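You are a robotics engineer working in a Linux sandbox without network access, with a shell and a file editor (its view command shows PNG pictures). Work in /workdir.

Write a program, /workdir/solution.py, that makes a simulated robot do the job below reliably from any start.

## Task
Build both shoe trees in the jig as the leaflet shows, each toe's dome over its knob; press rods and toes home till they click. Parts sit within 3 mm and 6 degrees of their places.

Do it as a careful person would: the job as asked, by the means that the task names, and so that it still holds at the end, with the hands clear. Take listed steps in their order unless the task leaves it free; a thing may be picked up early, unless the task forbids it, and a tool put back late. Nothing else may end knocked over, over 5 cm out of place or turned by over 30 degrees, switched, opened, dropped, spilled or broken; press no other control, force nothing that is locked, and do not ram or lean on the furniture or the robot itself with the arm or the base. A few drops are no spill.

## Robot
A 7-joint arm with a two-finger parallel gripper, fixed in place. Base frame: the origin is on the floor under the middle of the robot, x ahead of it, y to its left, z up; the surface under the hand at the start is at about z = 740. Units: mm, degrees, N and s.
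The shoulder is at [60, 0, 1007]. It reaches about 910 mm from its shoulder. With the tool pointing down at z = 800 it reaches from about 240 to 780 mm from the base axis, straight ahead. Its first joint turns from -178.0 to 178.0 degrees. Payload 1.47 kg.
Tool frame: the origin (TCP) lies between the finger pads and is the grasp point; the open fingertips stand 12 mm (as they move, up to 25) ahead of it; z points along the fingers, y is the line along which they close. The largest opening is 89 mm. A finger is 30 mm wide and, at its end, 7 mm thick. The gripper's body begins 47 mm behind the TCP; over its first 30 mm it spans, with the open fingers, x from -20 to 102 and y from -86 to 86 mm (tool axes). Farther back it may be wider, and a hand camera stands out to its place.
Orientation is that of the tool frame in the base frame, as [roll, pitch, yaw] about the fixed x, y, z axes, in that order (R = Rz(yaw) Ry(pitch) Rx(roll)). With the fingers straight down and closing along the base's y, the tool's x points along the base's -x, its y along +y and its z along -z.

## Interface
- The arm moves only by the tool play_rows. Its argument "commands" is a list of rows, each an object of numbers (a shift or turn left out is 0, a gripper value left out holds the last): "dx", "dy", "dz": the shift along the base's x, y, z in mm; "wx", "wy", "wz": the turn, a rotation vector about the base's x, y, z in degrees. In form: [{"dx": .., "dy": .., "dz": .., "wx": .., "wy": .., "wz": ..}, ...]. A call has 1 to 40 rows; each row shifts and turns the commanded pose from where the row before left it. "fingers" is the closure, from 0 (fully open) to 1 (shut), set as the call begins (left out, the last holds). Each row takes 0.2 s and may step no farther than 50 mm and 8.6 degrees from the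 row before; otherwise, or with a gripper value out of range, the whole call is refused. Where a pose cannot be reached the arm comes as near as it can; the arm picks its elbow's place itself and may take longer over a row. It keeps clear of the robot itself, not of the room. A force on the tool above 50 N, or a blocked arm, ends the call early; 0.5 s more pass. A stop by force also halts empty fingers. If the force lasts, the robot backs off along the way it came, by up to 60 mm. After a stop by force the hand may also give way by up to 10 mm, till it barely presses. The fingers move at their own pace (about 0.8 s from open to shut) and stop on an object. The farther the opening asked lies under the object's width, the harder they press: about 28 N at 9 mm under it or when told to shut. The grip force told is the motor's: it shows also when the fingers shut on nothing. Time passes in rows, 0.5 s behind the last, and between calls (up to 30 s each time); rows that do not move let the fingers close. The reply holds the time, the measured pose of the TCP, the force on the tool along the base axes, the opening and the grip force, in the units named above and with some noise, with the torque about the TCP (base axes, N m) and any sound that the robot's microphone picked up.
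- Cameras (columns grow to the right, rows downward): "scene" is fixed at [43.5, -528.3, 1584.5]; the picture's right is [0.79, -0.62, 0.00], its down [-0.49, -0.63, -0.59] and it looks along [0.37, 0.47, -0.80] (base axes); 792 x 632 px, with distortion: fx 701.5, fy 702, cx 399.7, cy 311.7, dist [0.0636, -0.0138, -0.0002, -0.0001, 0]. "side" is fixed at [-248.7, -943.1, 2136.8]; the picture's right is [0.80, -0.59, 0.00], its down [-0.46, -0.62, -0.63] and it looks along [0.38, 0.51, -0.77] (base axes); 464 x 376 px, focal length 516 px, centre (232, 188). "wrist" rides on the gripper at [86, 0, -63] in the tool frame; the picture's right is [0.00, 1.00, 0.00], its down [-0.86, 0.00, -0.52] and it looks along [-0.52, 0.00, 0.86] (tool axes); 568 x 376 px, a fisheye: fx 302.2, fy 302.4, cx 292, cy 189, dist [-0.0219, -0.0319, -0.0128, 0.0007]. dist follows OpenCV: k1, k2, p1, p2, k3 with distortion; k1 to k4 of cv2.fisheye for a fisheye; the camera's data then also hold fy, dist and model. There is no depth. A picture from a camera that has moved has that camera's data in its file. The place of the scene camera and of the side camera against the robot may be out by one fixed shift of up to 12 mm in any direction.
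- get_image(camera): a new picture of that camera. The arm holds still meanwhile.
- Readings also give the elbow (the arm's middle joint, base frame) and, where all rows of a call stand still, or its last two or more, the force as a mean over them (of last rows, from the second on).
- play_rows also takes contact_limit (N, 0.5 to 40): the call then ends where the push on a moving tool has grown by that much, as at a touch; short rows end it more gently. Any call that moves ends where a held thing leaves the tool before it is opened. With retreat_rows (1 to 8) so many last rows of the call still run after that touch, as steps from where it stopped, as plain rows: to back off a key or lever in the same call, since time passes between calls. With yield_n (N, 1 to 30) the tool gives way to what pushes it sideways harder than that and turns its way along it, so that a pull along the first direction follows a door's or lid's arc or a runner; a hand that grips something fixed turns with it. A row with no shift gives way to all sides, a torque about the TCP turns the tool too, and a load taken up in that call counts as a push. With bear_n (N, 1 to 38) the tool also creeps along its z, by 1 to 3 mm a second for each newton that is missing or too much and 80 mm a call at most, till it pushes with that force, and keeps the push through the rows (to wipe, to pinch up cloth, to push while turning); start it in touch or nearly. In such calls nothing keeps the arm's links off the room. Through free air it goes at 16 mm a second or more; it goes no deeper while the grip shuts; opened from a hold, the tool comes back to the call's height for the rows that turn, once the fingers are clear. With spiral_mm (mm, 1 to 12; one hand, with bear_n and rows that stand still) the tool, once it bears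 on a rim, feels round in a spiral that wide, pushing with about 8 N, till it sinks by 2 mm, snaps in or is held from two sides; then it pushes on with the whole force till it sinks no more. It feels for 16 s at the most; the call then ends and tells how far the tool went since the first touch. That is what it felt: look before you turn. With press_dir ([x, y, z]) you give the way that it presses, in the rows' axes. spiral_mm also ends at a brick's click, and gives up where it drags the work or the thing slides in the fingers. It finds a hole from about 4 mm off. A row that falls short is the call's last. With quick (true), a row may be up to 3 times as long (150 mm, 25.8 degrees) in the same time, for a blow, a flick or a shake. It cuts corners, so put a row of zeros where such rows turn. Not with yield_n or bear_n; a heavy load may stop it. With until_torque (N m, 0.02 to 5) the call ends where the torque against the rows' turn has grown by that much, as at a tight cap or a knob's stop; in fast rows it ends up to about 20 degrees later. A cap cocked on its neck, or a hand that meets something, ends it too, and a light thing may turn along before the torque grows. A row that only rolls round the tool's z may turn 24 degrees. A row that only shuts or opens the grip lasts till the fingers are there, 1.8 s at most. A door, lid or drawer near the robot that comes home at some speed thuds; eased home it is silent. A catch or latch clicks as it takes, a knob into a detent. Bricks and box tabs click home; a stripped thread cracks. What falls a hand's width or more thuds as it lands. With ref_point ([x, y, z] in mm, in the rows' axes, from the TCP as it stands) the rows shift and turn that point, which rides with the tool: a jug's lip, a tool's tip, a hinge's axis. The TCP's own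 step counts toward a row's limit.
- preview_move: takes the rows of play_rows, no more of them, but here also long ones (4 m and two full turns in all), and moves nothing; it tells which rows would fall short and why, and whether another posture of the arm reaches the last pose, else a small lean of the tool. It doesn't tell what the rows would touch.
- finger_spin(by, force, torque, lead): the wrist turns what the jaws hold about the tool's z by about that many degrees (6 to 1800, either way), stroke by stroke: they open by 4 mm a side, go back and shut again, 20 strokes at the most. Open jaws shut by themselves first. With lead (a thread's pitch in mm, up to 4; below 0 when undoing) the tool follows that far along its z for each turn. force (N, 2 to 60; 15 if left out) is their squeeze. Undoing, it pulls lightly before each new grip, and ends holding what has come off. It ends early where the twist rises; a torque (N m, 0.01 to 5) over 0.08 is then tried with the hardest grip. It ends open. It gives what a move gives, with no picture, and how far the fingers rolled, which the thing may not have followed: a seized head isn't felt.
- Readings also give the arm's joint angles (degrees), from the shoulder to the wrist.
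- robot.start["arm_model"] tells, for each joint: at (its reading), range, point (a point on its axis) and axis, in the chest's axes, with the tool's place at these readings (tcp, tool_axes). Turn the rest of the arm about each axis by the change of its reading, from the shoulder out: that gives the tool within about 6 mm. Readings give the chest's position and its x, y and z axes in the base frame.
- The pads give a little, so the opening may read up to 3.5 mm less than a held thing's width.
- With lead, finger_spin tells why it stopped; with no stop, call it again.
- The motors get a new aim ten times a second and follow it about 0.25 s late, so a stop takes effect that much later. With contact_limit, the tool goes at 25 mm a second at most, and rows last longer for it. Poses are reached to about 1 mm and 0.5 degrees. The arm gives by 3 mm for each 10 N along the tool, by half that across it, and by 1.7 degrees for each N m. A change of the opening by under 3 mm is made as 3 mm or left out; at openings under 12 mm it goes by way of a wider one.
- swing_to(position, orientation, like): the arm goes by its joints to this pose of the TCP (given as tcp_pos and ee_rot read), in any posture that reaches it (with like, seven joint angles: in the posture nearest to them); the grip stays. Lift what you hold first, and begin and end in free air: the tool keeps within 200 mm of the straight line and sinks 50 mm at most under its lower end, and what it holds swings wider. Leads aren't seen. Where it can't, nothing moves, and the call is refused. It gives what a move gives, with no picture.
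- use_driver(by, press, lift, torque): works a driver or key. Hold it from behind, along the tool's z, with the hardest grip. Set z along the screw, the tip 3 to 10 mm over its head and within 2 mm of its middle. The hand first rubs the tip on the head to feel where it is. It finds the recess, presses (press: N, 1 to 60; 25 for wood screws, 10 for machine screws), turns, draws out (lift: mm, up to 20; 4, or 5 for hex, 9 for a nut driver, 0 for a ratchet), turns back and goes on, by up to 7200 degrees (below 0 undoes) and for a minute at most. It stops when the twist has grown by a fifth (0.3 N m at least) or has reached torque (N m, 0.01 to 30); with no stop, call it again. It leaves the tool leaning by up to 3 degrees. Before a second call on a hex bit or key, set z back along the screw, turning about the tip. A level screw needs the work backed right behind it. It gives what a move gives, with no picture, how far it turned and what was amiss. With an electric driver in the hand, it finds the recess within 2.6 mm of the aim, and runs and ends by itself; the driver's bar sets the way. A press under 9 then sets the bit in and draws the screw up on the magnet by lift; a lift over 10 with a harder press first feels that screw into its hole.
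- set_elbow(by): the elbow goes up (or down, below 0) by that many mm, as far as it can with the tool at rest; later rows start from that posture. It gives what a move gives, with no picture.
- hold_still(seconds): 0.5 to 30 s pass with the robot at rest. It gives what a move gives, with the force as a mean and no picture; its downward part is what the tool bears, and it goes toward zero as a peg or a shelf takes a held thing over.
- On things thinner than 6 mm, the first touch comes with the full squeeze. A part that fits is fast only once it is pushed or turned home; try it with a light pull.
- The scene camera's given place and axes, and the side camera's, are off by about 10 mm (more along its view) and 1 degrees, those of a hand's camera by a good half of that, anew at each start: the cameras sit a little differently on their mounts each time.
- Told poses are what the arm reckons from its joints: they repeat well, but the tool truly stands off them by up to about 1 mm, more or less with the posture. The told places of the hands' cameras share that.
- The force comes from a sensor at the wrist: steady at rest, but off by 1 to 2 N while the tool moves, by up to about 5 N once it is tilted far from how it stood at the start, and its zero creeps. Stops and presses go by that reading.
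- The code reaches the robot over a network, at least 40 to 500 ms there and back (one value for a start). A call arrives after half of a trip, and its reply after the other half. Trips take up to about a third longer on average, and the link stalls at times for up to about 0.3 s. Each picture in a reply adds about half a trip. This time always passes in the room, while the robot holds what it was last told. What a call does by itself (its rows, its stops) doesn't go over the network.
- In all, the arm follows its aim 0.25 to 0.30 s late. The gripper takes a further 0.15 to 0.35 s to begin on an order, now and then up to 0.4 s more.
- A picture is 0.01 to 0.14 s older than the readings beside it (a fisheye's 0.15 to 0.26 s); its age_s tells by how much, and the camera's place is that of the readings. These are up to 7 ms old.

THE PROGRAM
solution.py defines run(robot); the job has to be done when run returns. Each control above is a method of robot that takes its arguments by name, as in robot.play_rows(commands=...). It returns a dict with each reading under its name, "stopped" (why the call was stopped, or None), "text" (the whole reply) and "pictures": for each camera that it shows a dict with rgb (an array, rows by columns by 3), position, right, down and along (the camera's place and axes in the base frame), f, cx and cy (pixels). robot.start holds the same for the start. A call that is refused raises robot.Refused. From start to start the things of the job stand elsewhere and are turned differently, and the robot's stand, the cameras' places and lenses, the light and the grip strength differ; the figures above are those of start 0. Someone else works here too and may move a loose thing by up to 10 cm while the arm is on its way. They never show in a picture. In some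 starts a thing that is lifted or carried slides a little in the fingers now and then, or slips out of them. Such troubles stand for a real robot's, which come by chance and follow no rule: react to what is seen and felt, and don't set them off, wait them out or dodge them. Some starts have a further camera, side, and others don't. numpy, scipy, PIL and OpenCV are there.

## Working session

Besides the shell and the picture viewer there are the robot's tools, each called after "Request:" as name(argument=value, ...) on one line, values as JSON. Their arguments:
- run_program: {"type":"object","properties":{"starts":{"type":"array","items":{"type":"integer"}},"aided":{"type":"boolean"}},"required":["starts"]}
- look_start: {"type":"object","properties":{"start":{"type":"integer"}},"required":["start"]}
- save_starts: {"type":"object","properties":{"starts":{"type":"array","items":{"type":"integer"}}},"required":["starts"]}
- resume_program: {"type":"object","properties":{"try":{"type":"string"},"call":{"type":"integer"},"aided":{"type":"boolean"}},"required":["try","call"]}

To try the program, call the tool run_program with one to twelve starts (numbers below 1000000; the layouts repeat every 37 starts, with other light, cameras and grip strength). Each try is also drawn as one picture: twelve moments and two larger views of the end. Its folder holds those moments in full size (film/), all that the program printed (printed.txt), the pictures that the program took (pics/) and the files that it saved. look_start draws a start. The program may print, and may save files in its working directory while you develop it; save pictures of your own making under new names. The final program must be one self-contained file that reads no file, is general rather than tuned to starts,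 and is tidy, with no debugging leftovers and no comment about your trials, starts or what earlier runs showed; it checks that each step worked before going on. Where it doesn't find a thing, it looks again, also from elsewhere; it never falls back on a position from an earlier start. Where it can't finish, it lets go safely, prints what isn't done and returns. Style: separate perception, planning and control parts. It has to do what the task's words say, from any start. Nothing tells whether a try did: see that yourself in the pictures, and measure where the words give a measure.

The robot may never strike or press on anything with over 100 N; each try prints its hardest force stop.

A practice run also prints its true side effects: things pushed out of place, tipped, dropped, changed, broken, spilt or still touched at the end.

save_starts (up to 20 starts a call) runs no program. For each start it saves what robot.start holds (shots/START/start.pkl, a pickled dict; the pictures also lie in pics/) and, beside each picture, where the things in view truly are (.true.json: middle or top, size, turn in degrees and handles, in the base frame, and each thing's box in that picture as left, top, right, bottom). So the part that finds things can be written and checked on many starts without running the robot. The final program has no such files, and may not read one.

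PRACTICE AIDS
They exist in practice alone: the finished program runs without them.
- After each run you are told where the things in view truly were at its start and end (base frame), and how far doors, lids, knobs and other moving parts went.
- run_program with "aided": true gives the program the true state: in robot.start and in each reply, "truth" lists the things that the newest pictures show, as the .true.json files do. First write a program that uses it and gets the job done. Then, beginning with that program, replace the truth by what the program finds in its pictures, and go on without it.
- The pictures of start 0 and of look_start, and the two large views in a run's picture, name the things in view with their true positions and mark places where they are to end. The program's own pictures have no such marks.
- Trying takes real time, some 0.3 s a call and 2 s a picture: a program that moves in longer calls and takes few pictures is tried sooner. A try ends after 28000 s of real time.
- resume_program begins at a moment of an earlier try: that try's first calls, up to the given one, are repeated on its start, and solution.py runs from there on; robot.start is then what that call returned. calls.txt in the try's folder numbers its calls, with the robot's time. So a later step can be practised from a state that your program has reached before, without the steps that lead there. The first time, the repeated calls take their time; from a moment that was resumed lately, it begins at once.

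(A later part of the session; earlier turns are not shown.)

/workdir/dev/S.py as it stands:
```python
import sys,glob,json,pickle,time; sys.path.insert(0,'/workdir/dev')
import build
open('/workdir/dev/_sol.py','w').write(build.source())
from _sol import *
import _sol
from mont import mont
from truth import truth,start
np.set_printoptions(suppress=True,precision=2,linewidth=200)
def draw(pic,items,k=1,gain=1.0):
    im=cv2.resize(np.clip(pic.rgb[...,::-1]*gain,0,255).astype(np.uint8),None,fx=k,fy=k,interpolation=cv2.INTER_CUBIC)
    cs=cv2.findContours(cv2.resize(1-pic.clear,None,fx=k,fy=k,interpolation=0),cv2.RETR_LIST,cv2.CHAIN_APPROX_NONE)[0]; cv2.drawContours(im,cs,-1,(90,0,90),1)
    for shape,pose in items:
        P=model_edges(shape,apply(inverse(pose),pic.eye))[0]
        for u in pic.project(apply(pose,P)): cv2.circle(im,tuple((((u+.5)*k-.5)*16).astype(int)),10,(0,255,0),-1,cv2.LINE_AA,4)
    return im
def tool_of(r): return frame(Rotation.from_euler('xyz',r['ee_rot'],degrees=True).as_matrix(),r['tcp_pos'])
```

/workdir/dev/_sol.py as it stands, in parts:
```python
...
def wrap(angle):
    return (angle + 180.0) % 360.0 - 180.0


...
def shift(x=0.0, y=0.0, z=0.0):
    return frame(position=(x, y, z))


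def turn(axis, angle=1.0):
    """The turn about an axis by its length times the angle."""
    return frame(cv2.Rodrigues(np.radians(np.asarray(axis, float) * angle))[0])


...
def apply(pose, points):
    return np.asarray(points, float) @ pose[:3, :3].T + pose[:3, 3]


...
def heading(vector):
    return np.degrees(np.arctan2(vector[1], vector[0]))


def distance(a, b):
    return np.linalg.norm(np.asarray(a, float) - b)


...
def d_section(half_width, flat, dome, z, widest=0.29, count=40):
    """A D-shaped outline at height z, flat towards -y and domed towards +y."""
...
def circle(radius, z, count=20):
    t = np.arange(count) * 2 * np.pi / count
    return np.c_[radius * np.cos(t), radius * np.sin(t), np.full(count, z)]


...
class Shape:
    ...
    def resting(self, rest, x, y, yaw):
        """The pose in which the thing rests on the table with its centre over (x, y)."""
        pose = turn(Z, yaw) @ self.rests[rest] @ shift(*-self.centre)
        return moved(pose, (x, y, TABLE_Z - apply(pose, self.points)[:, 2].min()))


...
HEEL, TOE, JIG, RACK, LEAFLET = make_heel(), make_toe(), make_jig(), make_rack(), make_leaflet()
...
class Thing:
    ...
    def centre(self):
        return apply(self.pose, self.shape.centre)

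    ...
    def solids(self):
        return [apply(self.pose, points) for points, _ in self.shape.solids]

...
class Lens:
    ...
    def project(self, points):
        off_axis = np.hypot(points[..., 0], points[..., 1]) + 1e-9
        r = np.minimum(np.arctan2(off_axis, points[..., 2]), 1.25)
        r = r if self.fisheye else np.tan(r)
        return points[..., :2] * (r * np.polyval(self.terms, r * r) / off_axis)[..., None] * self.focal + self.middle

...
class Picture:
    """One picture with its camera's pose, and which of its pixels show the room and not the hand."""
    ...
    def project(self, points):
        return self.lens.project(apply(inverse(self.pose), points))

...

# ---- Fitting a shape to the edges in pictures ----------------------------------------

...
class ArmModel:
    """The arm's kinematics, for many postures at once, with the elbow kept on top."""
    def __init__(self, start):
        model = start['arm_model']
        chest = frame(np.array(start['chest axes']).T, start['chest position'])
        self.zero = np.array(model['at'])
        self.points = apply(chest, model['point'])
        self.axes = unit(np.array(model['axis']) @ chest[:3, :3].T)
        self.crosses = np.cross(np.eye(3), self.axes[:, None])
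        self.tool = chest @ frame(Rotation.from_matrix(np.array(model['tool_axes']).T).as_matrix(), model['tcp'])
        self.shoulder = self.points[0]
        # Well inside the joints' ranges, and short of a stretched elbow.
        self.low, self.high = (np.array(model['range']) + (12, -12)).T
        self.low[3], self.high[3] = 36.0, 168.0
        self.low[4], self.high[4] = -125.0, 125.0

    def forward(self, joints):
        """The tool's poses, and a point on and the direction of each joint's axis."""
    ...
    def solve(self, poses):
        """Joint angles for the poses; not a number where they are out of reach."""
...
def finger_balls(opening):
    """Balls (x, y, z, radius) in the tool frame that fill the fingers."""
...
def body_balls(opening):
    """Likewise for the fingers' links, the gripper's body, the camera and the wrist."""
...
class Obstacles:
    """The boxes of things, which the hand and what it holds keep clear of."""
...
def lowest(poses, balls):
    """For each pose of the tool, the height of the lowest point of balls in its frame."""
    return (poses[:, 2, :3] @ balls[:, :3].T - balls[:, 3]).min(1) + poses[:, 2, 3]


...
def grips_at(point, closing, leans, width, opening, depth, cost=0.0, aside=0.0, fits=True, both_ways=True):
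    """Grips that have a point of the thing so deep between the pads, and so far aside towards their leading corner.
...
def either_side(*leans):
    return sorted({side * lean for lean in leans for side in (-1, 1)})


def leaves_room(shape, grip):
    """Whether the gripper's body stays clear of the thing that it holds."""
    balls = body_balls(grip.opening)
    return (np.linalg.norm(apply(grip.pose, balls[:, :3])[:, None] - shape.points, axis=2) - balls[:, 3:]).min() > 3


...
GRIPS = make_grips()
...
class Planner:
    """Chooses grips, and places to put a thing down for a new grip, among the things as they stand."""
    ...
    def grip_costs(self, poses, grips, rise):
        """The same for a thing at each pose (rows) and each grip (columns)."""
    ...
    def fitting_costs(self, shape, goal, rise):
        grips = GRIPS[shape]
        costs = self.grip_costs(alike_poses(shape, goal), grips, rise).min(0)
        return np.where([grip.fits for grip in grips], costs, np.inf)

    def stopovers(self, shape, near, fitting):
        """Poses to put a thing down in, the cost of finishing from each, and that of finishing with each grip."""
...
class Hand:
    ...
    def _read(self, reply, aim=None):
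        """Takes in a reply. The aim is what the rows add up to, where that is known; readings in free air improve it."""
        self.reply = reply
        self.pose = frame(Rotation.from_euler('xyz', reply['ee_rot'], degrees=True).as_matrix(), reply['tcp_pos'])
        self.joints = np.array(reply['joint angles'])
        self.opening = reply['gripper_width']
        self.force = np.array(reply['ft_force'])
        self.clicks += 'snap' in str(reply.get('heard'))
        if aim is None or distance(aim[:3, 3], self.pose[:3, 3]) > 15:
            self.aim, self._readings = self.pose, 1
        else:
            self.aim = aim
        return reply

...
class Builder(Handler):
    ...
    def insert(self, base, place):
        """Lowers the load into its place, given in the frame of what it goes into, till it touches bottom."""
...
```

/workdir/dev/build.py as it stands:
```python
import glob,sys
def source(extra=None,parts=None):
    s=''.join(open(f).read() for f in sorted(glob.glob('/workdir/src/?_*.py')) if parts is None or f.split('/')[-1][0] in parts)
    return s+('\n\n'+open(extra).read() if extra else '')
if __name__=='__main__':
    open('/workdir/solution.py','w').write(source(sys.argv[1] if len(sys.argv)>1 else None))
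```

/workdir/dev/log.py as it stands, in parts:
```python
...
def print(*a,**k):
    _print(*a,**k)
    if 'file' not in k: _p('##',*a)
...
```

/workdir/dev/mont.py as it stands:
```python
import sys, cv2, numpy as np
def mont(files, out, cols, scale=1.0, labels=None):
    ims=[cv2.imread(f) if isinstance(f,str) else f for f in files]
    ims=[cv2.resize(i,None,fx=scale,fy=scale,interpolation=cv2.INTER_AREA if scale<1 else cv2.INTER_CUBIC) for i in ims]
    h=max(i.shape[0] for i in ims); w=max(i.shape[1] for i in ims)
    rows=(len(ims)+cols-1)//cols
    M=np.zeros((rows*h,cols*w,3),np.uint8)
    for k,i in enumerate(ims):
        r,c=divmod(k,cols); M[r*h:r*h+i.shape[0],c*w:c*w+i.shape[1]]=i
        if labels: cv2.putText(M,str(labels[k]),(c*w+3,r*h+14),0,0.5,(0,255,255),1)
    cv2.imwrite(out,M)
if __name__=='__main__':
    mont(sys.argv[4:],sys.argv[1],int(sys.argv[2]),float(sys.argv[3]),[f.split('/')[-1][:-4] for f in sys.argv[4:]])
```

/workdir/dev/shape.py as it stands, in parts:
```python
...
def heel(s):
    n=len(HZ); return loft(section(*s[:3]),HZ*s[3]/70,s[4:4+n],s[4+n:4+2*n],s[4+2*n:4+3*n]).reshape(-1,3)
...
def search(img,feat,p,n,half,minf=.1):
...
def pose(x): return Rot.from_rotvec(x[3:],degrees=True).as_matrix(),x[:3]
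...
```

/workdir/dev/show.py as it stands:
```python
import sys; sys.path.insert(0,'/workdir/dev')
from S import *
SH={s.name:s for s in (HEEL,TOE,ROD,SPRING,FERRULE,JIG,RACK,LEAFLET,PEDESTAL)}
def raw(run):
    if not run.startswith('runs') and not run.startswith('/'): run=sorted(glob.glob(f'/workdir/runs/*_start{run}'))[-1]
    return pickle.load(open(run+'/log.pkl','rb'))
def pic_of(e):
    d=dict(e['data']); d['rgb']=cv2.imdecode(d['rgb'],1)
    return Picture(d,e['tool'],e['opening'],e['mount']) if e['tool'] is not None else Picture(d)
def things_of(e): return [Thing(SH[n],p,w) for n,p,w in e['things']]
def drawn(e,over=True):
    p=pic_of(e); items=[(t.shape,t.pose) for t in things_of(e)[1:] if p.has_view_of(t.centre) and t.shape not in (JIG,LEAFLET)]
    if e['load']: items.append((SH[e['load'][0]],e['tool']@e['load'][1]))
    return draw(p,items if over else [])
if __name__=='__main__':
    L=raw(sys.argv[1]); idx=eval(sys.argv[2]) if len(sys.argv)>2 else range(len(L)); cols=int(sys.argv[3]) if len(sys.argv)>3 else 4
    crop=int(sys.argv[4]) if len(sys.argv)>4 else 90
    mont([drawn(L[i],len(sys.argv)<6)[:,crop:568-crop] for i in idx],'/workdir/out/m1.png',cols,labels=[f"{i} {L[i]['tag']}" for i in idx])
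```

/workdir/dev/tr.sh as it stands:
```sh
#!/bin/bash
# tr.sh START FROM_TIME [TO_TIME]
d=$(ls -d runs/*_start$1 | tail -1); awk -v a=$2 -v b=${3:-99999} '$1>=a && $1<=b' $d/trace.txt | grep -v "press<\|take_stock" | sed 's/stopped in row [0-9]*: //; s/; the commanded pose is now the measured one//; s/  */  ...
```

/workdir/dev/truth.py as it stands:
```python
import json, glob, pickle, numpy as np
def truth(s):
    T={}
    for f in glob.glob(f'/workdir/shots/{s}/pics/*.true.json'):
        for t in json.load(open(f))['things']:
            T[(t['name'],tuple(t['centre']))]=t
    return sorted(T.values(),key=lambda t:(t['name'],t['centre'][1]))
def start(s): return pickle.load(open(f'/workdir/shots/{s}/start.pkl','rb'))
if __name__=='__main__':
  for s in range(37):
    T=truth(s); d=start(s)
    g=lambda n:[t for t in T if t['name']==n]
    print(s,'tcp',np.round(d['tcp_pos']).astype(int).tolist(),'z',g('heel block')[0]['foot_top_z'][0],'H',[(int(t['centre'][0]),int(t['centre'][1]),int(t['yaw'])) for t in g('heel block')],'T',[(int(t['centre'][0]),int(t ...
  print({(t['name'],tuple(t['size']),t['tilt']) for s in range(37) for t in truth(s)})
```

View /workdir/out/m1.png

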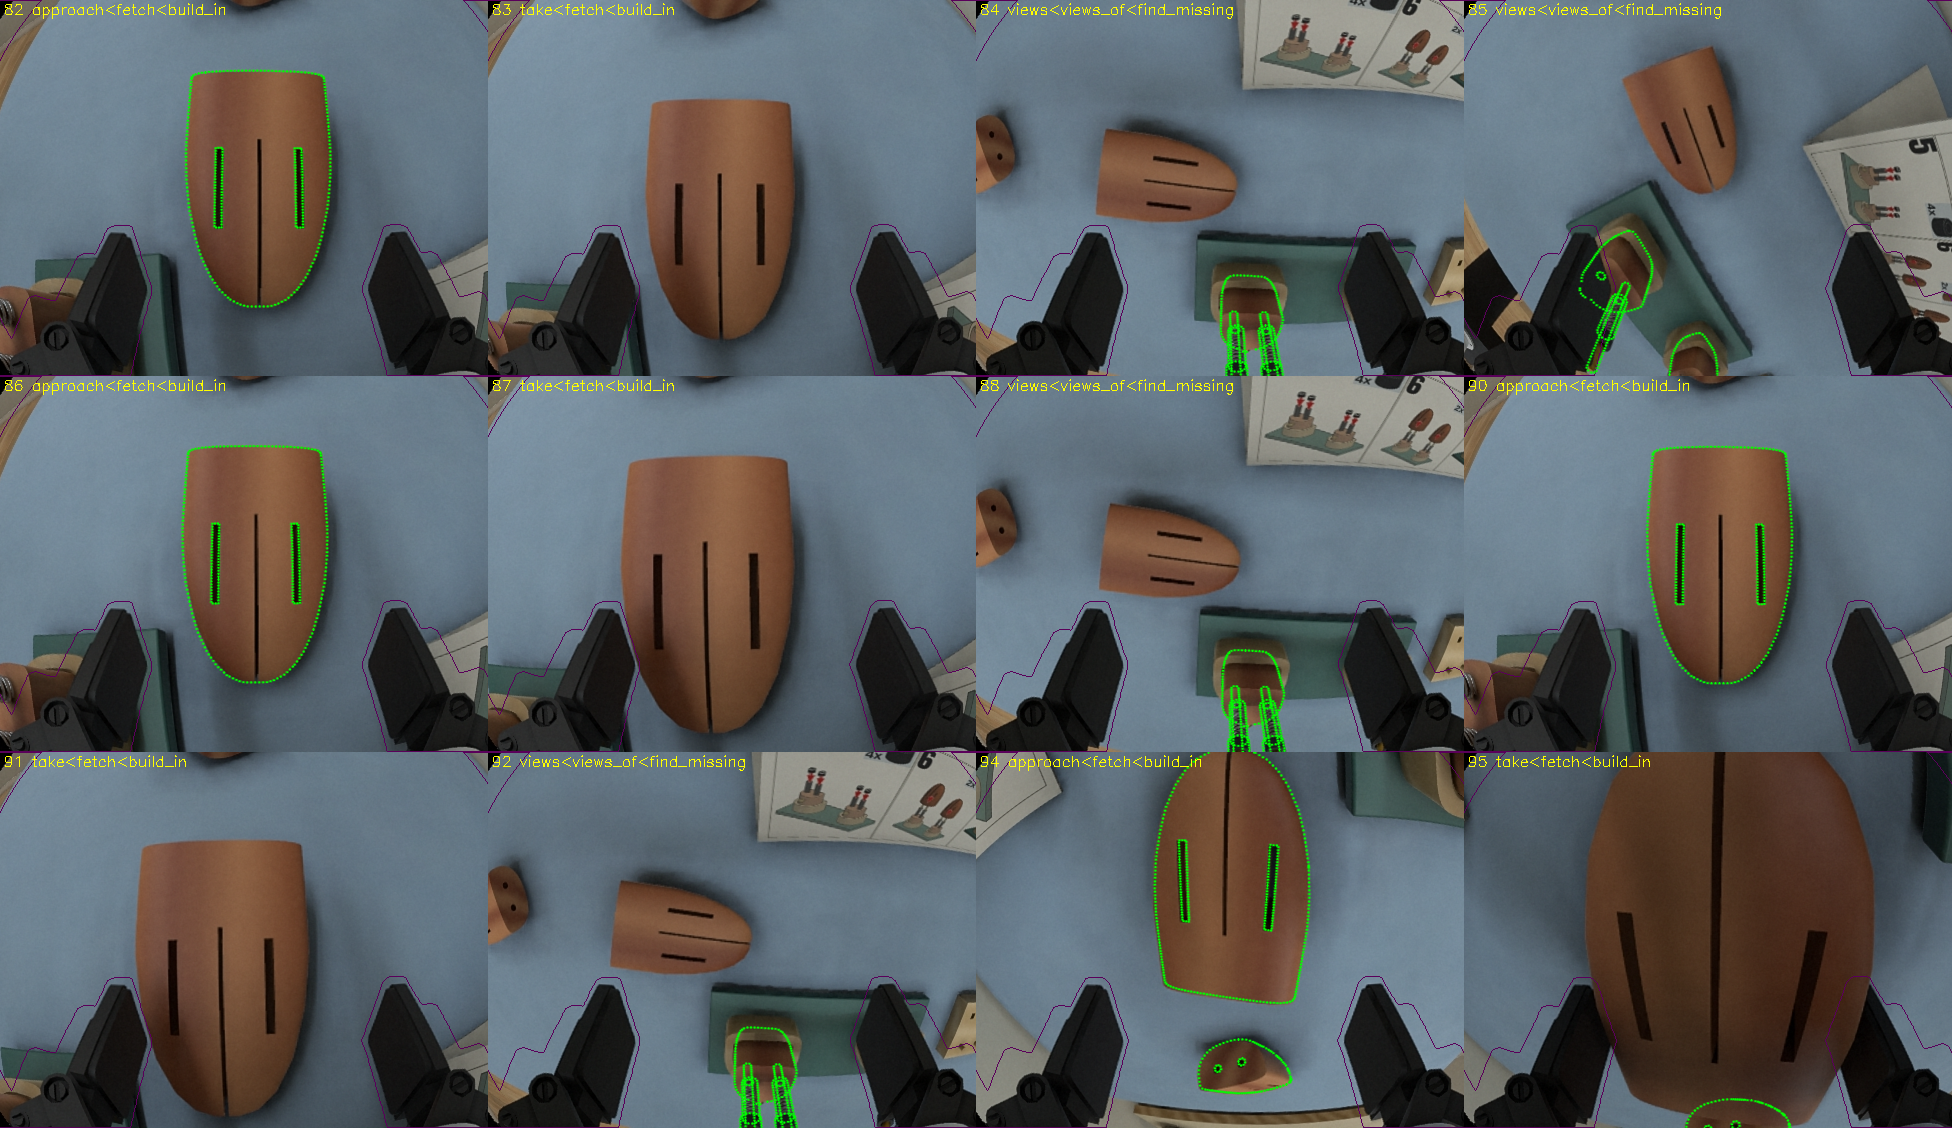

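```bash
cd /workdir && python3 - <<'EOF'
import sys; sys.path.insert(0,'dev')
from S import *
d=start(0); arm=ArmModel(d); print(d['arm_model']['range'])
T,P,A=arm.forward(np.zeros(7)); print(P[0]); print(A[0].round(2)); print(T[0])
ims=[]
for s in (0,5,2,10):
    d=start(s); arm=ArmModel(d); pic=Picture(d['pictures']['side']); T,P,A=arm.forward(np.array(d['joint angles']))
    k=2; im=draw(pic,[],k)
    pts=pic.project(np.vstack([P[0],T[0,:3,3]]))*k
    for i,u in enumerate(pts): cv2.circle(im,tuple(u.astype(int)),3,(0,0,255),-1); cv2.putText(im,str(i),tuple(u.astype(int)),0,.5,(0,0,255))
    for c in np.linspace(P[0,4],P[0,3],5): cv2.circle(im,tuple((pic.project(c)*k).astype(int)),int(55*k*pic.lens.focal[0]/distance(c,pic.eye)),(0,255,0),1)
    for b in body_balls(88):
        c=apply(T[0],b[:3]); cv2.circle(im,tuple((pic.project(c)*k).astype(int)),int(b[3]*k*pic.lens.focal[0]/distance(c,pic.eye)),(255,0,0),1)
    ims.append(im[:480,:720])
mont(ims,'out/m1.png',2)
EOF
```

```text
[[-175.0, 175.0], [-116.0, 118.0], [-175.0, 175.0], [-3.0, 181.0], [-175.0, 175.0], [-95.0, 178.0], [-175.0, 175.0]]
[[  59.9     0.02 1007.  ]
 [  59.9     0.02 1007.  ]
 [  59.92    0.05 1300.  ]
 [ 112.48    0.1  1300.02]
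 [  34.97    0.03 1642.55]
 [  34.97    0.03 1642.55]
 [ -40.98    0.02 1739.59]]
[[ 0.  0.  1.]
 [-0.  1.  0.]
 [-0. -0.  1.]
 [-0.  1.  0.]
 [ 0.  0.  1.]
 [-0.  1. -0.]
 [ 0.  0.  1.]]
[[  -1.      0.      0.    -40.97]
 [  -0.     -1.      0.      0.05]
 [   0.      0.      1.   1889.4 ]
 [   0.      0.      0.      1.  ]]
```

View /workdir/out/m1.png

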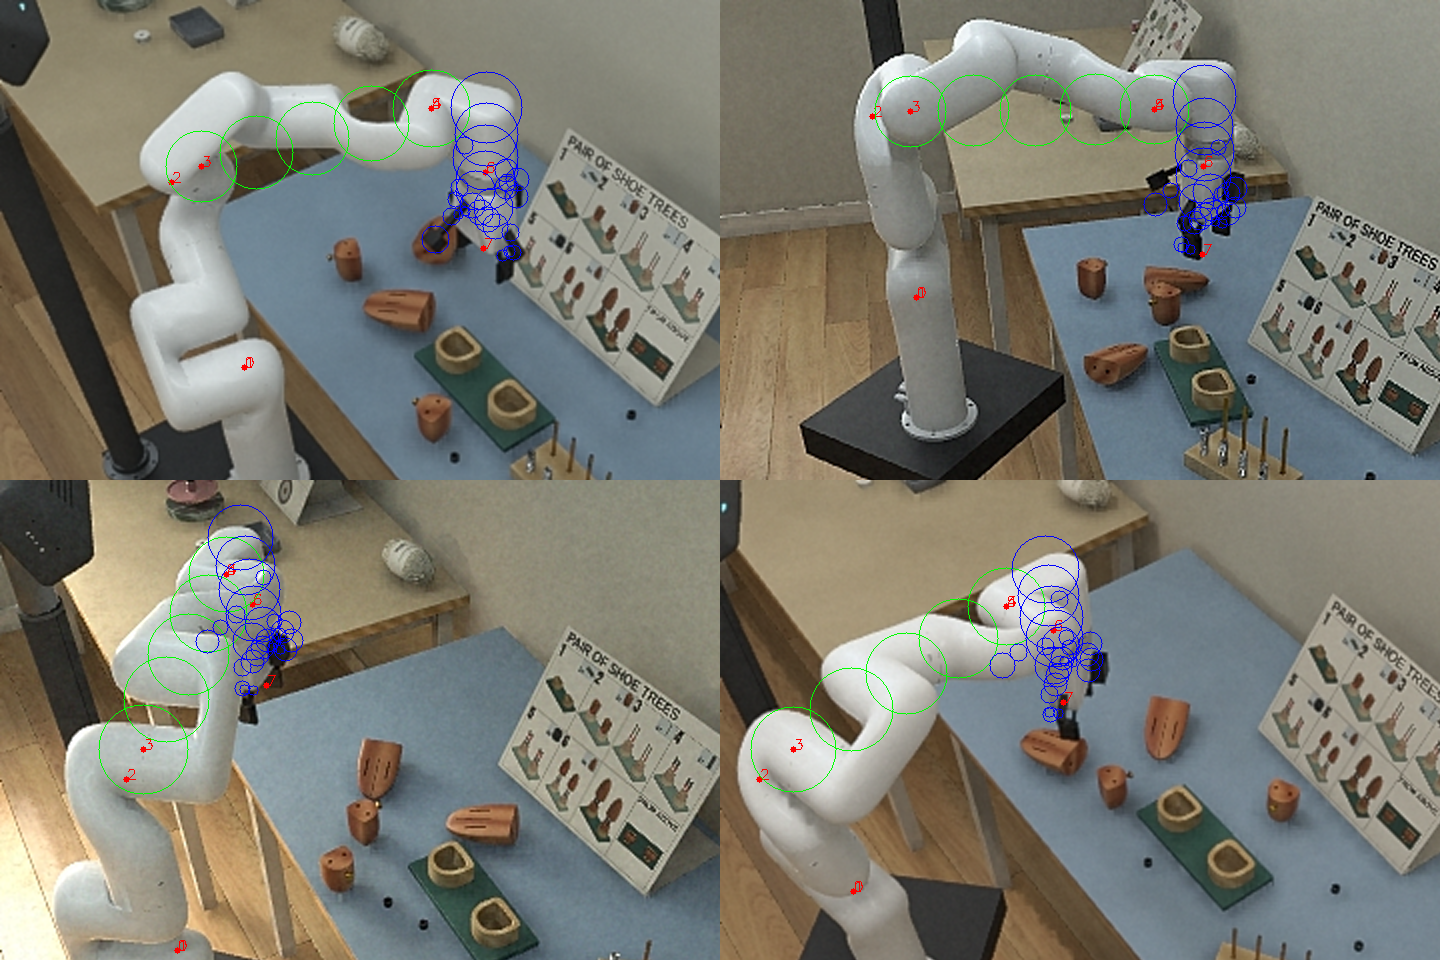

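```bash
cd /workdir && cat > /tmp/a.py <<'EOF'
import sys; sys.path.insert(0,'dev')
from S import *
FORE=np.array([(0,0,0,46),(0,62,0,42),(-50,62,0,40),(-100,42,0,42),(-140,12,0,44),(-185,0,0,45),(-230,0,0,47)],float)
ims=[]
for s in (0,5,2,10):
    d=start(s); arm=ArmModel(d); pic=Picture(d['pictures']['side']); T,P,A=arm.forward(np.array(d['joint angles'])); P=P[0];A=A[0]
    k=2; im=draw(pic,[],k)
    def c(p,r,col): cv2.circle(im,tuple((pic.project(p)*k).astype(int)),int(r*k*pic.lens.focal[0]/distance(p,pic.eye)),col,1)
    for a,b,_,r in FORE: c(P[4]+a*A[4]+b*A[5],r,(0,255,0))
    B=P[4]-265*A[4]
    for p,r in ((B,50),(B-60*A[3],48),(P[3]-80*A[3],50),((B+P[3])/2-80*A[3],48),(P[3],52)): c(p,r,(0,0,255))
    c(P[6]-97*A[6],48,(255,0,0))
    ims.append(im[:400,:720])
mont(ims,'out/m1.png',2)
EOF
python3 /tmp/a.py; dev/tr.sh 7 95 170 | grep -v truth | head -20; echo; dev/tr.sh 14 0 | grep -A3 -B4 "##" | grep -v truth | head -70
```

```text
102 #20 confirm<approach heel [ 0.1 0.1 -0.1 0. -0.1 -0.4 -0.2] 0.99 160
109 #21 confirm<take heel [-0.3 0.1 -0.3 0. -0. -0.2 0. ] 0.99 222
112 set_opening<take [545.9 212.8 807.8] F [ 0.1 -0.4 0. ] w 53.7 
113 #22 inspect<take heel [ 0.2 -0.3 0.7 0. -0.1 0. 0. ] 1.0 164
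120 #23 inspect<insert heel [ 0.4 -0.1 -0.3 0.1 -0. -0.3 -0.1] 0.9 164
120 #23 confirm<insert jig [ 0.1 -0.4 -0.2 -0.1 0. 0.1 -0.2] 0.93 390
130 feel<insert [454.6 -75.3 824.1] F [-0.1 -0.2 0.3] w 53.7 TOUCH 
130 inserted [-0.5 -0.5 0.4] w 53.7 tilt 0.3
134 #24 confirm<stands heel [ 0.2 -0.7 0.3 0.1 0.1 0.5 -0.2] 0.94 113
134 ## Another try at a heel: none was found that the hand can take.
138 ## Another try at a heel: none was found that the hand can take.
142 ## Another try at a heel: none was found that the hand can take.
145 ## Another try at a heel: none was found that the hand can take.
149 ## Another try at a heel: none was found that the hand can take.
153 ## Another try at a heel: none was found that the hand can take.
157 ## Another try at a heel: none was found that the hand can take.
161 ## Stopped, as a heel could not be built in. Not done: the heels, rods, springs, ferrules, toes.
165 END cpu 7

133 set_opening<take [ -8.2 673.8 807.3] F [-0.1 -0.2 2.7] w 53.6 
135 take<fetch [ -8.6 673.9 836.6] F [-0.1 -0.2 0.1] w 41.6 the held thing left the tool 
135 #22 inspect<take heel [-3.2 -4.6 7.3 -1.3 3.4 -4.4 -0.1] 0.12 131
139 ## Another try at a heel: it slipped out of the fingers.
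149 explain heel [-11.2 681.6 775. ] [ 0. -0. 1.] 0.94
149 approach heel [-11.2 681.6 775. ] cost 0.0 final True w 54 z [ 0. 0. -1.]
156 #25 confirm<approach heel [-2.1 0.2 -0.2 0. 0. 0.1 -0.5] 0.98 153
--
694 #92 inspect<take toe [-1.1 -4.4 2.4 2.8 -1.4 7.2 -0. ] 0.57 170
694 put_down [-17.3 673.9 740. ] [-0. 0. 1.] z [ 0.8 0.4 -0.3]
697 travel<put_down [145.5 543.3 892.4] F [-0.5 -0.8 0.5] w 46.7 the held thing left the tool 
697 !travel the arm did not get there (the held thing left the tool) [-26.4 662.8 829.1] [ 0.8 0.4 -0.3]
697 ## Another try at a toe: the arm did not get there (the held thing left the tool).
709 explain toe [142.5 546.3 754.7] [ 0.1 -1. -0.2] 0.98
709 approach toe [142.5 546.3 754.7] cost 8.2 final False w 77 z [-0.1 -0.1 -1. ]
719 #95 confirm<approach toe [-0.4 -0.5 -0.4 0.1 -0. 0.2 0. ] 1.0 291
--
853 #111 inspect<put_down toe [ 0. 0.1 0. -0.1 0. 0. 0.2] 0.99 265
858 feel<put_down [116.8 571. 771.7] F [ 0.1 -1. 0.7] w 76.4 TOUCH 
861 approach toe [109.8 575.5 756.3] cost 4.8 final False w 77 z [ 0.5 -0.3 -0.8]
869 #112 confirm<approach toe [-6.4 -1.9 -1.8 5.4 -3.9 -5.6 -0. ] 0.42 316
869 ## Another try at a toe: it is not where it was.
879 explain toe [102.9 573.2 754.6] [ 0.1 -1. -0.2] 0.99
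879 approach toe [102.9 573.2 754.6] cost 4.8 final False w 77 z [ 0.5 -0.3 -0.8]
885 #115 confirm<approach toe [ 0. 0.1 -0.4 0. 0.1 0. -0. ] 0.97 314
--
931 take<fetch [149.4 648.6 852.5] F [ 0.1 -0.8 -1.2] w 63.7 the held thing left the tool 
931 #121 inspect<take toe [ 2.5 1.5 9.8 -1. -0.1 -6.9 0.1] 0.5 294
938 !travel the arm did not get there (None) [ 307.6 482.8 1004. ] [-0. -0. -1.]
938 ## Another try at a toe: the arm did not get there (None).
943 !travel the arm did not get there (None) [ 307.6 482.8 1004. ] [-0. -0. -1.]
943 ## Another try at a toe: the arm did not get there (None).
948 !travel the arm did not get there (None) [ 307.6 482.8 1004. ] [-0. -0. -1.]
948 ## Another try at a toe: the arm did not get there (None).
953 #122 inspect<insert toe [-6.5 -1.1 8.7 1.7 11.8 1.2 -0. ] 0.18 260
963 inserted [ 0. 0.1 -6. ] w 62.3 tilt 0.2
968 #123 confirm<stands toe [ 0.1 0.8 -1.6 -0.1 0.1 -0.3 -0.1] 0.04 295
974 #125 confirm<stands toe [-0.4 -1.3 -1.5 0.6 -0.5 0.2 -0.5] 0.22 345
974 ## Another try at a toe: it is not seen in its place.
983 explain toe [163.4 407.2 762.2] [-0. 1. -0.] 0.97
983 ## Another try at a toe: none was found that the hand can take.
989 ## Another try at a toe: none was found that the hand can take.
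994 ## Stopped, as a toe could not be built in. Not done: the toes.
998 END cpu 47
```

View /workdir/out/m1.png

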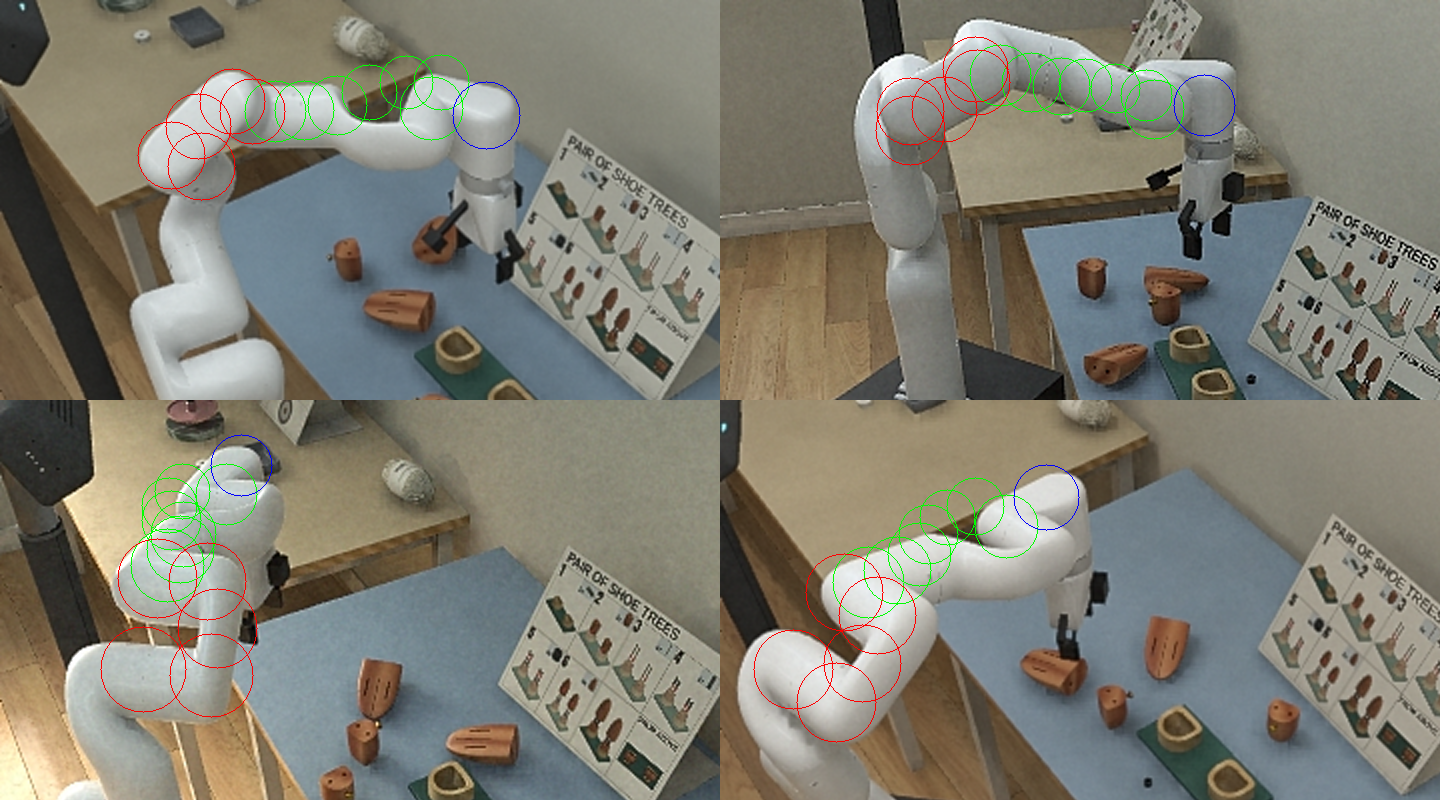

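```bash
cd /workdir && dev/tr.sh 14 680 696;dev/tr.sh 14 915 954; dev/tr.sh 7 60 101 | grep -v "survey" ; python3 - <<'EOF'
import sys; sys.path.insert(0,'dev')
from show import *
L=raw('14'); M=raw('7')
mont([drawn(e)[:,70:498] for e in [L[i] for i in (22,91,92,120,121,122)]+[M[i] for i in (17,19)]],'out/m1.png',4)
EOF
```

```text
683 #90 confirm<approach toe [ 0.3 -0. 0.2 0.7 0.8 -0.2 -0.1] 0.97 317
690 #91 confirm<take toe [ 0.3 0.1 0.1 -0. -0. -0.6 0. ] 0.69 218
692 set_opening<take [143.4 543.6 770. ] F [-0.2 -0.5 0.2] w 75.9 
694 truth-est(tool) [0.7 0.7 0. ] tilt 103 103.3
694 #92 inspect<take toe [-1.1 -4.4 2.4 2.8 -1.4 7.2 -0. ] 0.57 170
694 put_down [-17.3 673.9 740. ] [-0. 0. 1.] z [ 0.8 0.4 -0.3]
920 #119 confirm<approach toe [-0.9 0.2 -0.3 -0. -0. 0.1 -0.1] 0.99 287
927 #120 confirm<take toe [-0. -0. -0.4 0. -0.2 -0.1 0. ] 0.99 352
929 set_opening<take [149. 648.8 822.5] F [ 0.1 -0.8 0. ] w 71.5 
931 take<fetch [149.4 648.6 852.5] F [ 0.1 -0.8 -1.2] w 63.7 the held thing left the tool 
931 truth-est(tool) [ 3.7 2.2 23.9] tilt 0 0.1
931 #121 inspect<take toe [ 2.5 1.5 9.8 -1. -0.1 -6.9 0.1] 0.5 294
938 !travel the arm did not get there (None) [ 307.6 482.8 1004. ] [-0. -0. -1.]
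938 ## Another try at a toe: the arm did not get there (None).
943 !travel the arm did not get there (None) [ 307.6 482.8 1004. ] [-0. -0. -1.]
943 ## Another try at a toe: the arm did not get there (None).
948 !travel the arm did not get there (None) [ 307.6 482.8 1004. ] [-0. -0. -1.]
948 ## Another try at a toe: the arm did not get there (None).
953 truth-est(tool) [-8.1 3.9 20.3] tilt 25 0.2
953 #122 inspect<insert toe [-6.5 -1.1 8.7 1.7 11.8 1.2 -0. ] 0.18 260
60 take<fetch [403.5 355.9 837.2] F [ 0.1 -0.4 -0.5] w 42.1 the held thing left the tool 
60 truth-est(tool) [-46.7 25.1 41.9] tilt 89 0.4
60 #12 inspect<take heel [ 0.4 1. -2.8 -0.7 -7.5 3.5 0.1] 0.18 125
66 ## Another try at a heel: it slipped out of the fingers.
74 explain heel [444.9 311. 763.5] [ 0. 1. -0.] 0.53
94 explain heel [447.5 307.8 763.6] [0. 1. 0.] 0.74
94 approach heel [551.9 209.9 775.3] cost 0.3 final True w 54 z [-0. 0. -1.]
```

View /workdir/out/m1.png

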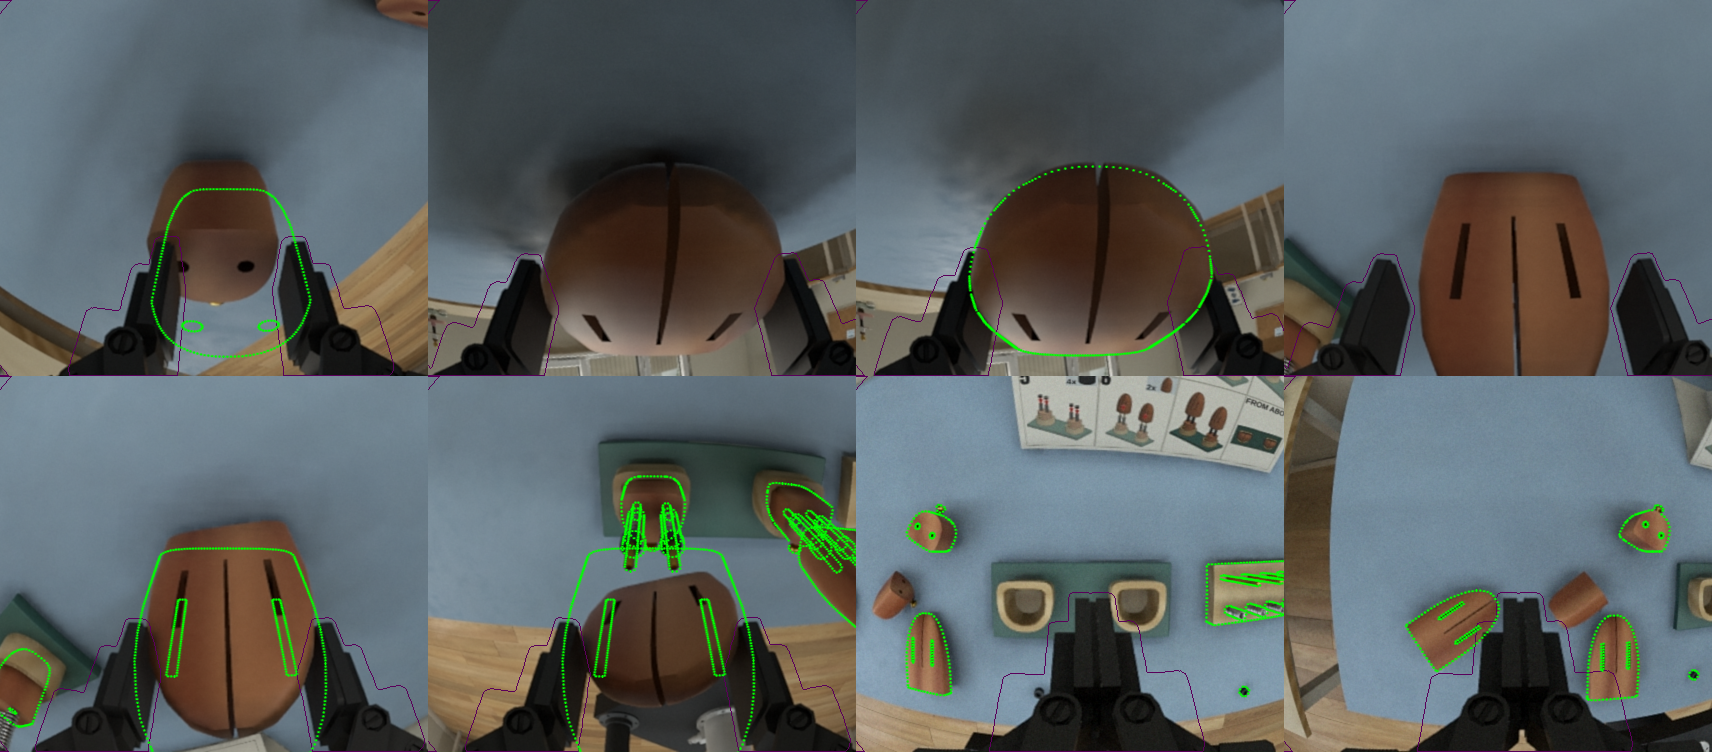

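```bash
cd /workdir && for d in runs/015_* runs/016_*; do python3 - $d <<'EOF'
import sys,re,numpy as np
L=open(sys.argv[1]+'/trace.txt').read().split('\n'); out=[]
for i,l in enumerate(L):
    m=re.search(r'truth-est\(tool\) \[(.*?)\] tilt (\S+) (\S+)',l)
    if m:
        v=np.array(m[1].split(),float); a,b=float(m[2]),float(m[3]); dt=min(abs(a-b),abs(180-a-b))
        nx=L[i+1].split()
        if np.abs(v).max()>2.2 or dt>2.2: out.append(f"{l.split()[0]} {nx[2][8:]} {nx[3]} {v} t{a:.0f}/{b:.0f}")
    m=re.search(r'inspect<\S+ (heel|toe) \[(.*?)\] (\S+)',l)
    if m:
        v=np.array(m[2].split(),float)
        if np.abs(v).max()>2.5: out.append(f"{l.split()[0]} FIT {m[1]} {v[:6]} {m[3]}")
print(sys.argv[1],' | '.join(out[:7]))
EOF
done; grep -h "no clear way" runs/016_start3/trace.txt; cat > /tmp/b.py <<'EOF'
import sys; sys.path.insert(0,'dev')
from show import *
for s in ('22','1','14'):
    e=raw(s)[-1]; arm=ArmModel(start(int(s))); th=things_of(e); toe=[t for t in th if t.shape is TOE and t.where=='loose']
    if not toe: toe=[Thing(TOE,TOE.resting('on its sole',163,407,179-180))]; th+=toe
    toe=toe[0]; heel=[t for t in th if t.shape is HEEL][1]
    pl=Planner(arm,Obstacles([t for t in th if t is not toe]),e['table']); G=GRIPS[TOE]
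    tk=pl.grip_costs(toe.pose[None],G,30)[0]; fit=pl.fitting_costs(TOE,heel.pose@shift(z=57),38)
    poses,standing,hold=pl.stopovers(TOE,toe.centre,fit)
    c=toe.centre-arm.shoulder
    print(s,'r',np.hypot(*c[:2]).round(),'axis vs radial',wrap(heading(toe.pose[:3,2])-heading(c)).round(),len(G),'take',np.isfinite(tk).sum(),'fit',np.isfinite(fit).sum(),'spots',len(poses),'hold',np.isfinite(hold).sum(),(tk+hold).min())
    free=Planner(arm,Obstacles([]),e['table']); print('  free',np.isfinite(free.grip_costs(toe.pose[None],G,30)).sum())
body=HEEL.solids[0][0]; com=np.array([0,1.5,-32])
print([(a,round(((HEEL.points-com)@np.array([np.sin(np.radians(a)),np.cos(np.radians(a)),0])).max(),1)) for a in range(30,181,6)])
EOF
python3 /tmp/b.py
```

```text
runs/015_start0 86 take heel [-5.2  0.7 -0.3] t0/0 | 91 insert heel [-6.6  0.9  0.8] t0/0 | 120 take heel [-6.   0.4 -0.3] t0/0 | 124 insert heel [-6.5  0.4  0.4] t1/0 | 288 take rod [ 2.3 -0.1 -0.3] t0/0 | 342 insert spring [2.7 0.2 0.1] t0/0 | 374 take spring [ 2.3  1.3 -0.1] t0/0
runs/015_start4 69 take heel [-6.1  0.2 -0.9] t0/0 | 74 insert heel [-6.2 -0.5 -1. ] t0/0 | 105 take heel [ 0.9 -6.9 -0.3] t0/0 | 109 insert heel [ 0.3 -7.2 -0.7] t0/0
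runs/016_start1 61 take heel [-7.1 -0.3 -0.5] t0/0 | 66 insert heel [-6.  -0.5 -0.8] t0/0 | 95 take heel [-7.1 -0.2 -0.7] t0/0 | 99 insert heel [-6.3 -0.9 -0.9] t0/0 | 841 FIT toe [ 0.9  1.2 -1.7 -2.8 -2.3 -1. ] 0.61
runs/016_start10 61 take heel [-7.1 -0.9 -0.8] t0/0 | 64 insert heel [-6.9  0.1 -0.9] t0/0 | 96 take heel [-6.1  0.2 -0.2] t0/0 | 103 insert heel [-6.5  0.9  0.4] t0/0
runs/016_start14 63 take heel [-7.2 -0.2 -0.3] t0/0 | 69 insert heel [-3.3  0.1  3.5] t2/0 | 69 FIT heel [ 3.3 -0.1  3.1  0.1  2.2  0.7] 0.9 | 101 take heel [6.4 0.  1.9] t0/0 | 106 put_down heel [6.1 0.3 1.6] t0/0 | 135 take heel [-5.7 -6.9 29.4] t0/0 | 135 FIT heel [-3.2 -4.6  7.3 -1.3  3.4 -4.4] 0.12
runs/016_start22 64 take heel [-6.  -0.  -0.7] t0/0 | 71 insert heel [-7.3  0.2 -0.3] t0/0 | 103 take heel [-7.3 -0.4 -0.7] t0/0 | 108 insert heel [-7.1  0.2 -0.1] t0/0
runs/016_start24 71 take heel [-6.6  0.6 -0.4] t0/0 | 76 insert heel [-6.5 -1.  -0.7] t0/0 | 110 take heel [ 0.8 -8.3  0.2] t0/0 | 114 insert heel [-3.6 -5.5  2.2] t2/0 | 114 FIT heel [-3.4 -0.1  2.1  0.5  2.   0.2] 0.84 | 443 insert spring [-1.1 -0.6 -3.6] t0/0
runs/016_start29 60 take heel [-7.3  0.3  0.3] t0/0 | 66 insert heel [-7.3 -0.7  0. ] t0/0 | 95 take heel [-6.6 -0.3  1. ] t0/0 | 100 insert heel [-7.5 -0.   0.8] t0/0 | 381 take spring [-3.  -0.  -0.8] t0/0
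runs/016_start3 74 take heel [-7.2  1.5 -0.3] t0/0 | 81 insert heel [-7.3 -0.2 -0.4] t0/0 | 117 take heel [-5.9  0.3 -0.8] t0/0 | 122 insert heel [-7.4  0.2 -1. ] t0/0
runs/016_start7 60 take heel [-46.7  25.1  41.9] t89/0 | 60 FIT heel [ 0.4  1.  -2.8 -0.7 -7.5  3.5] 0.18 | 113 take heel [-7.  -0.9  0.2] t0/0 | 120 insert heel [-6.4 -0.5  0. ] t0/0
835   !travel there is no clear way [193.1 378.1 812. ] [ 0.5  0.6 -0.6]
835 ## Another try at a toe: there is no clear way.
22 r 781.0 axis vs radial -108.0 132 take 0 fit 7 spots 324 hold 79 inf
  free 0
1 r 802.0 axis vs radial 84.0 132 take 0 fit 6 spots 270 hold 79 inf
  free 0
14 r 420.0 axis vs radial -167.0 132 take 4 fit 11 spots 324 hold 79 inf
  free 4
[(30, np.float64(35.2)), (36, np.float64(33.4)), (42, np.float64(31.3)), (48, np.float64(28.9)), (54, np.float64(26.4)), (60, np.float64(25.8)), (66, np.float64(25.8)), (72, np.float64(25.9)), (78, np.float64(26.1)), (84, np.float64(26.4)), (90, np.float64(27.0)), (96, np.float64(28.3)), (102, np.float64(29.5)), (108, np.float64(30.5)), (114, np.float64(31.2)), (120, np.float64(31.7)), (126, np.float64(31.8)), (132, np.float64(31.7)), (138, np.float64(31.3)), (144, np.float64(30.6)), (150, np.float64(29.6)), (156, np.float64(28.4)), (162, np.float64(27.0)), (168, np.float64(25.5)), (174, np.float64(23.8)), (180, np.float64(22.5))]
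```

```bash
cd /workdir && cat > /tmp/b.py <<'EOF'
import sys; sys.path.insert(0,'dev')
from show import *
e=raw('1')[-1]; arm=ArmModel(start(1)); th=things_of(e); toe=[t for t in th if t.shape is TOE and t.where=='loose'][0]
print(toe.pose.round(2), apply(toe.pose,TOE.points)[:,2].min())
for roll in (-30,-24,-18,18,24,30):
  for g in grips_at((0,-7,35),roll,either_side(90,105),77,88.8,14,both_ways=False):
    T=(toe.pose@g.pose)[None]
    if T[0,2,2]>0 or T[0,:2,2]@toe.centre[:2]<0: continue
    f=np.vstack([finger_balls(77),finger_balls(88.8)])
    print(roll,T[0,:3,2],'low',lowest(T,f)-740,lowest(T,body_balls(88.8))-740,'room',leaves_room(TOE,g),arm.solve(T)[0].round(),arm.solve(T@turn(Z,180))[0,3].round())
sec=d_section(38.9,-20.9,25.6,30,count=200)
for roll in (12,18,24,30,36):
    c=np.array([np.cos(np.radians(roll)),np.sin(np.radians(roll)),0]); n=np.array([-c[1],c[0],0]); p=sec@c
    print(roll,'w',np.ptp(p).round(1),'mid',((p.max()+p.min())/2).round(1),'contacts along n',(sec[p.argmax()]@n).round(1),(sec[p.argmin()]@n).round(1))
EOF
python3 /tmp/b.py
```

```text
[[  0.91   0.2   -0.35 793.51]
 [  0.39  -0.17   0.91 313.98]
 [  0.12  -0.96  -0.23 769.02]
 [  0.     0.     0.     1.  ]] 734.9744606026882
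-30 [ 0.63  0.05 -0.77] low [-12.25] [10.39] room True [ 26.  64.   0.  65. -45.  20. -51.] 65.0
-30 [ 0.52  0.28 -0.81] low [-9.97] [12.1] room True [  26.   63.    0.   69.    7.   12. -101.] 69.0
-24 [ 0.56  0.   -0.83] low [-8.75] [17.79] room True [ 28.  66.   0.  59. -33.  28. -62.] 59.0
-24 [ 0.45  0.24 -0.86] low [-6.32] [20.47] room True [ 26.  65.   0.  62.   3.  23. -96.] 62.0
-18 [ 0.47 -0.04 -0.88] low [-5.56] [24.42] room True [ 29.  70.   0.  48. -24.  40. -70.] 48.0
-18 [ 0.37  0.19 -0.91] low [-2.92] [27.12] room True [ 26.  68.   0.  52.   2.  36. -93.] 52.0
12 w 78.4 mid -1.5 contacts along n -6.2 -5.9
18 w 78.1 mid -2.1 contacts along n -6.9 -2.4
24 w 77.4 mid -2.5 contacts along n -7.6 1.1
30 w 76.3 mid -2.8 contacts along n -8.3 5.1
36 w 74.6 mid -2.9 contacts along n -9.0 8.6
```

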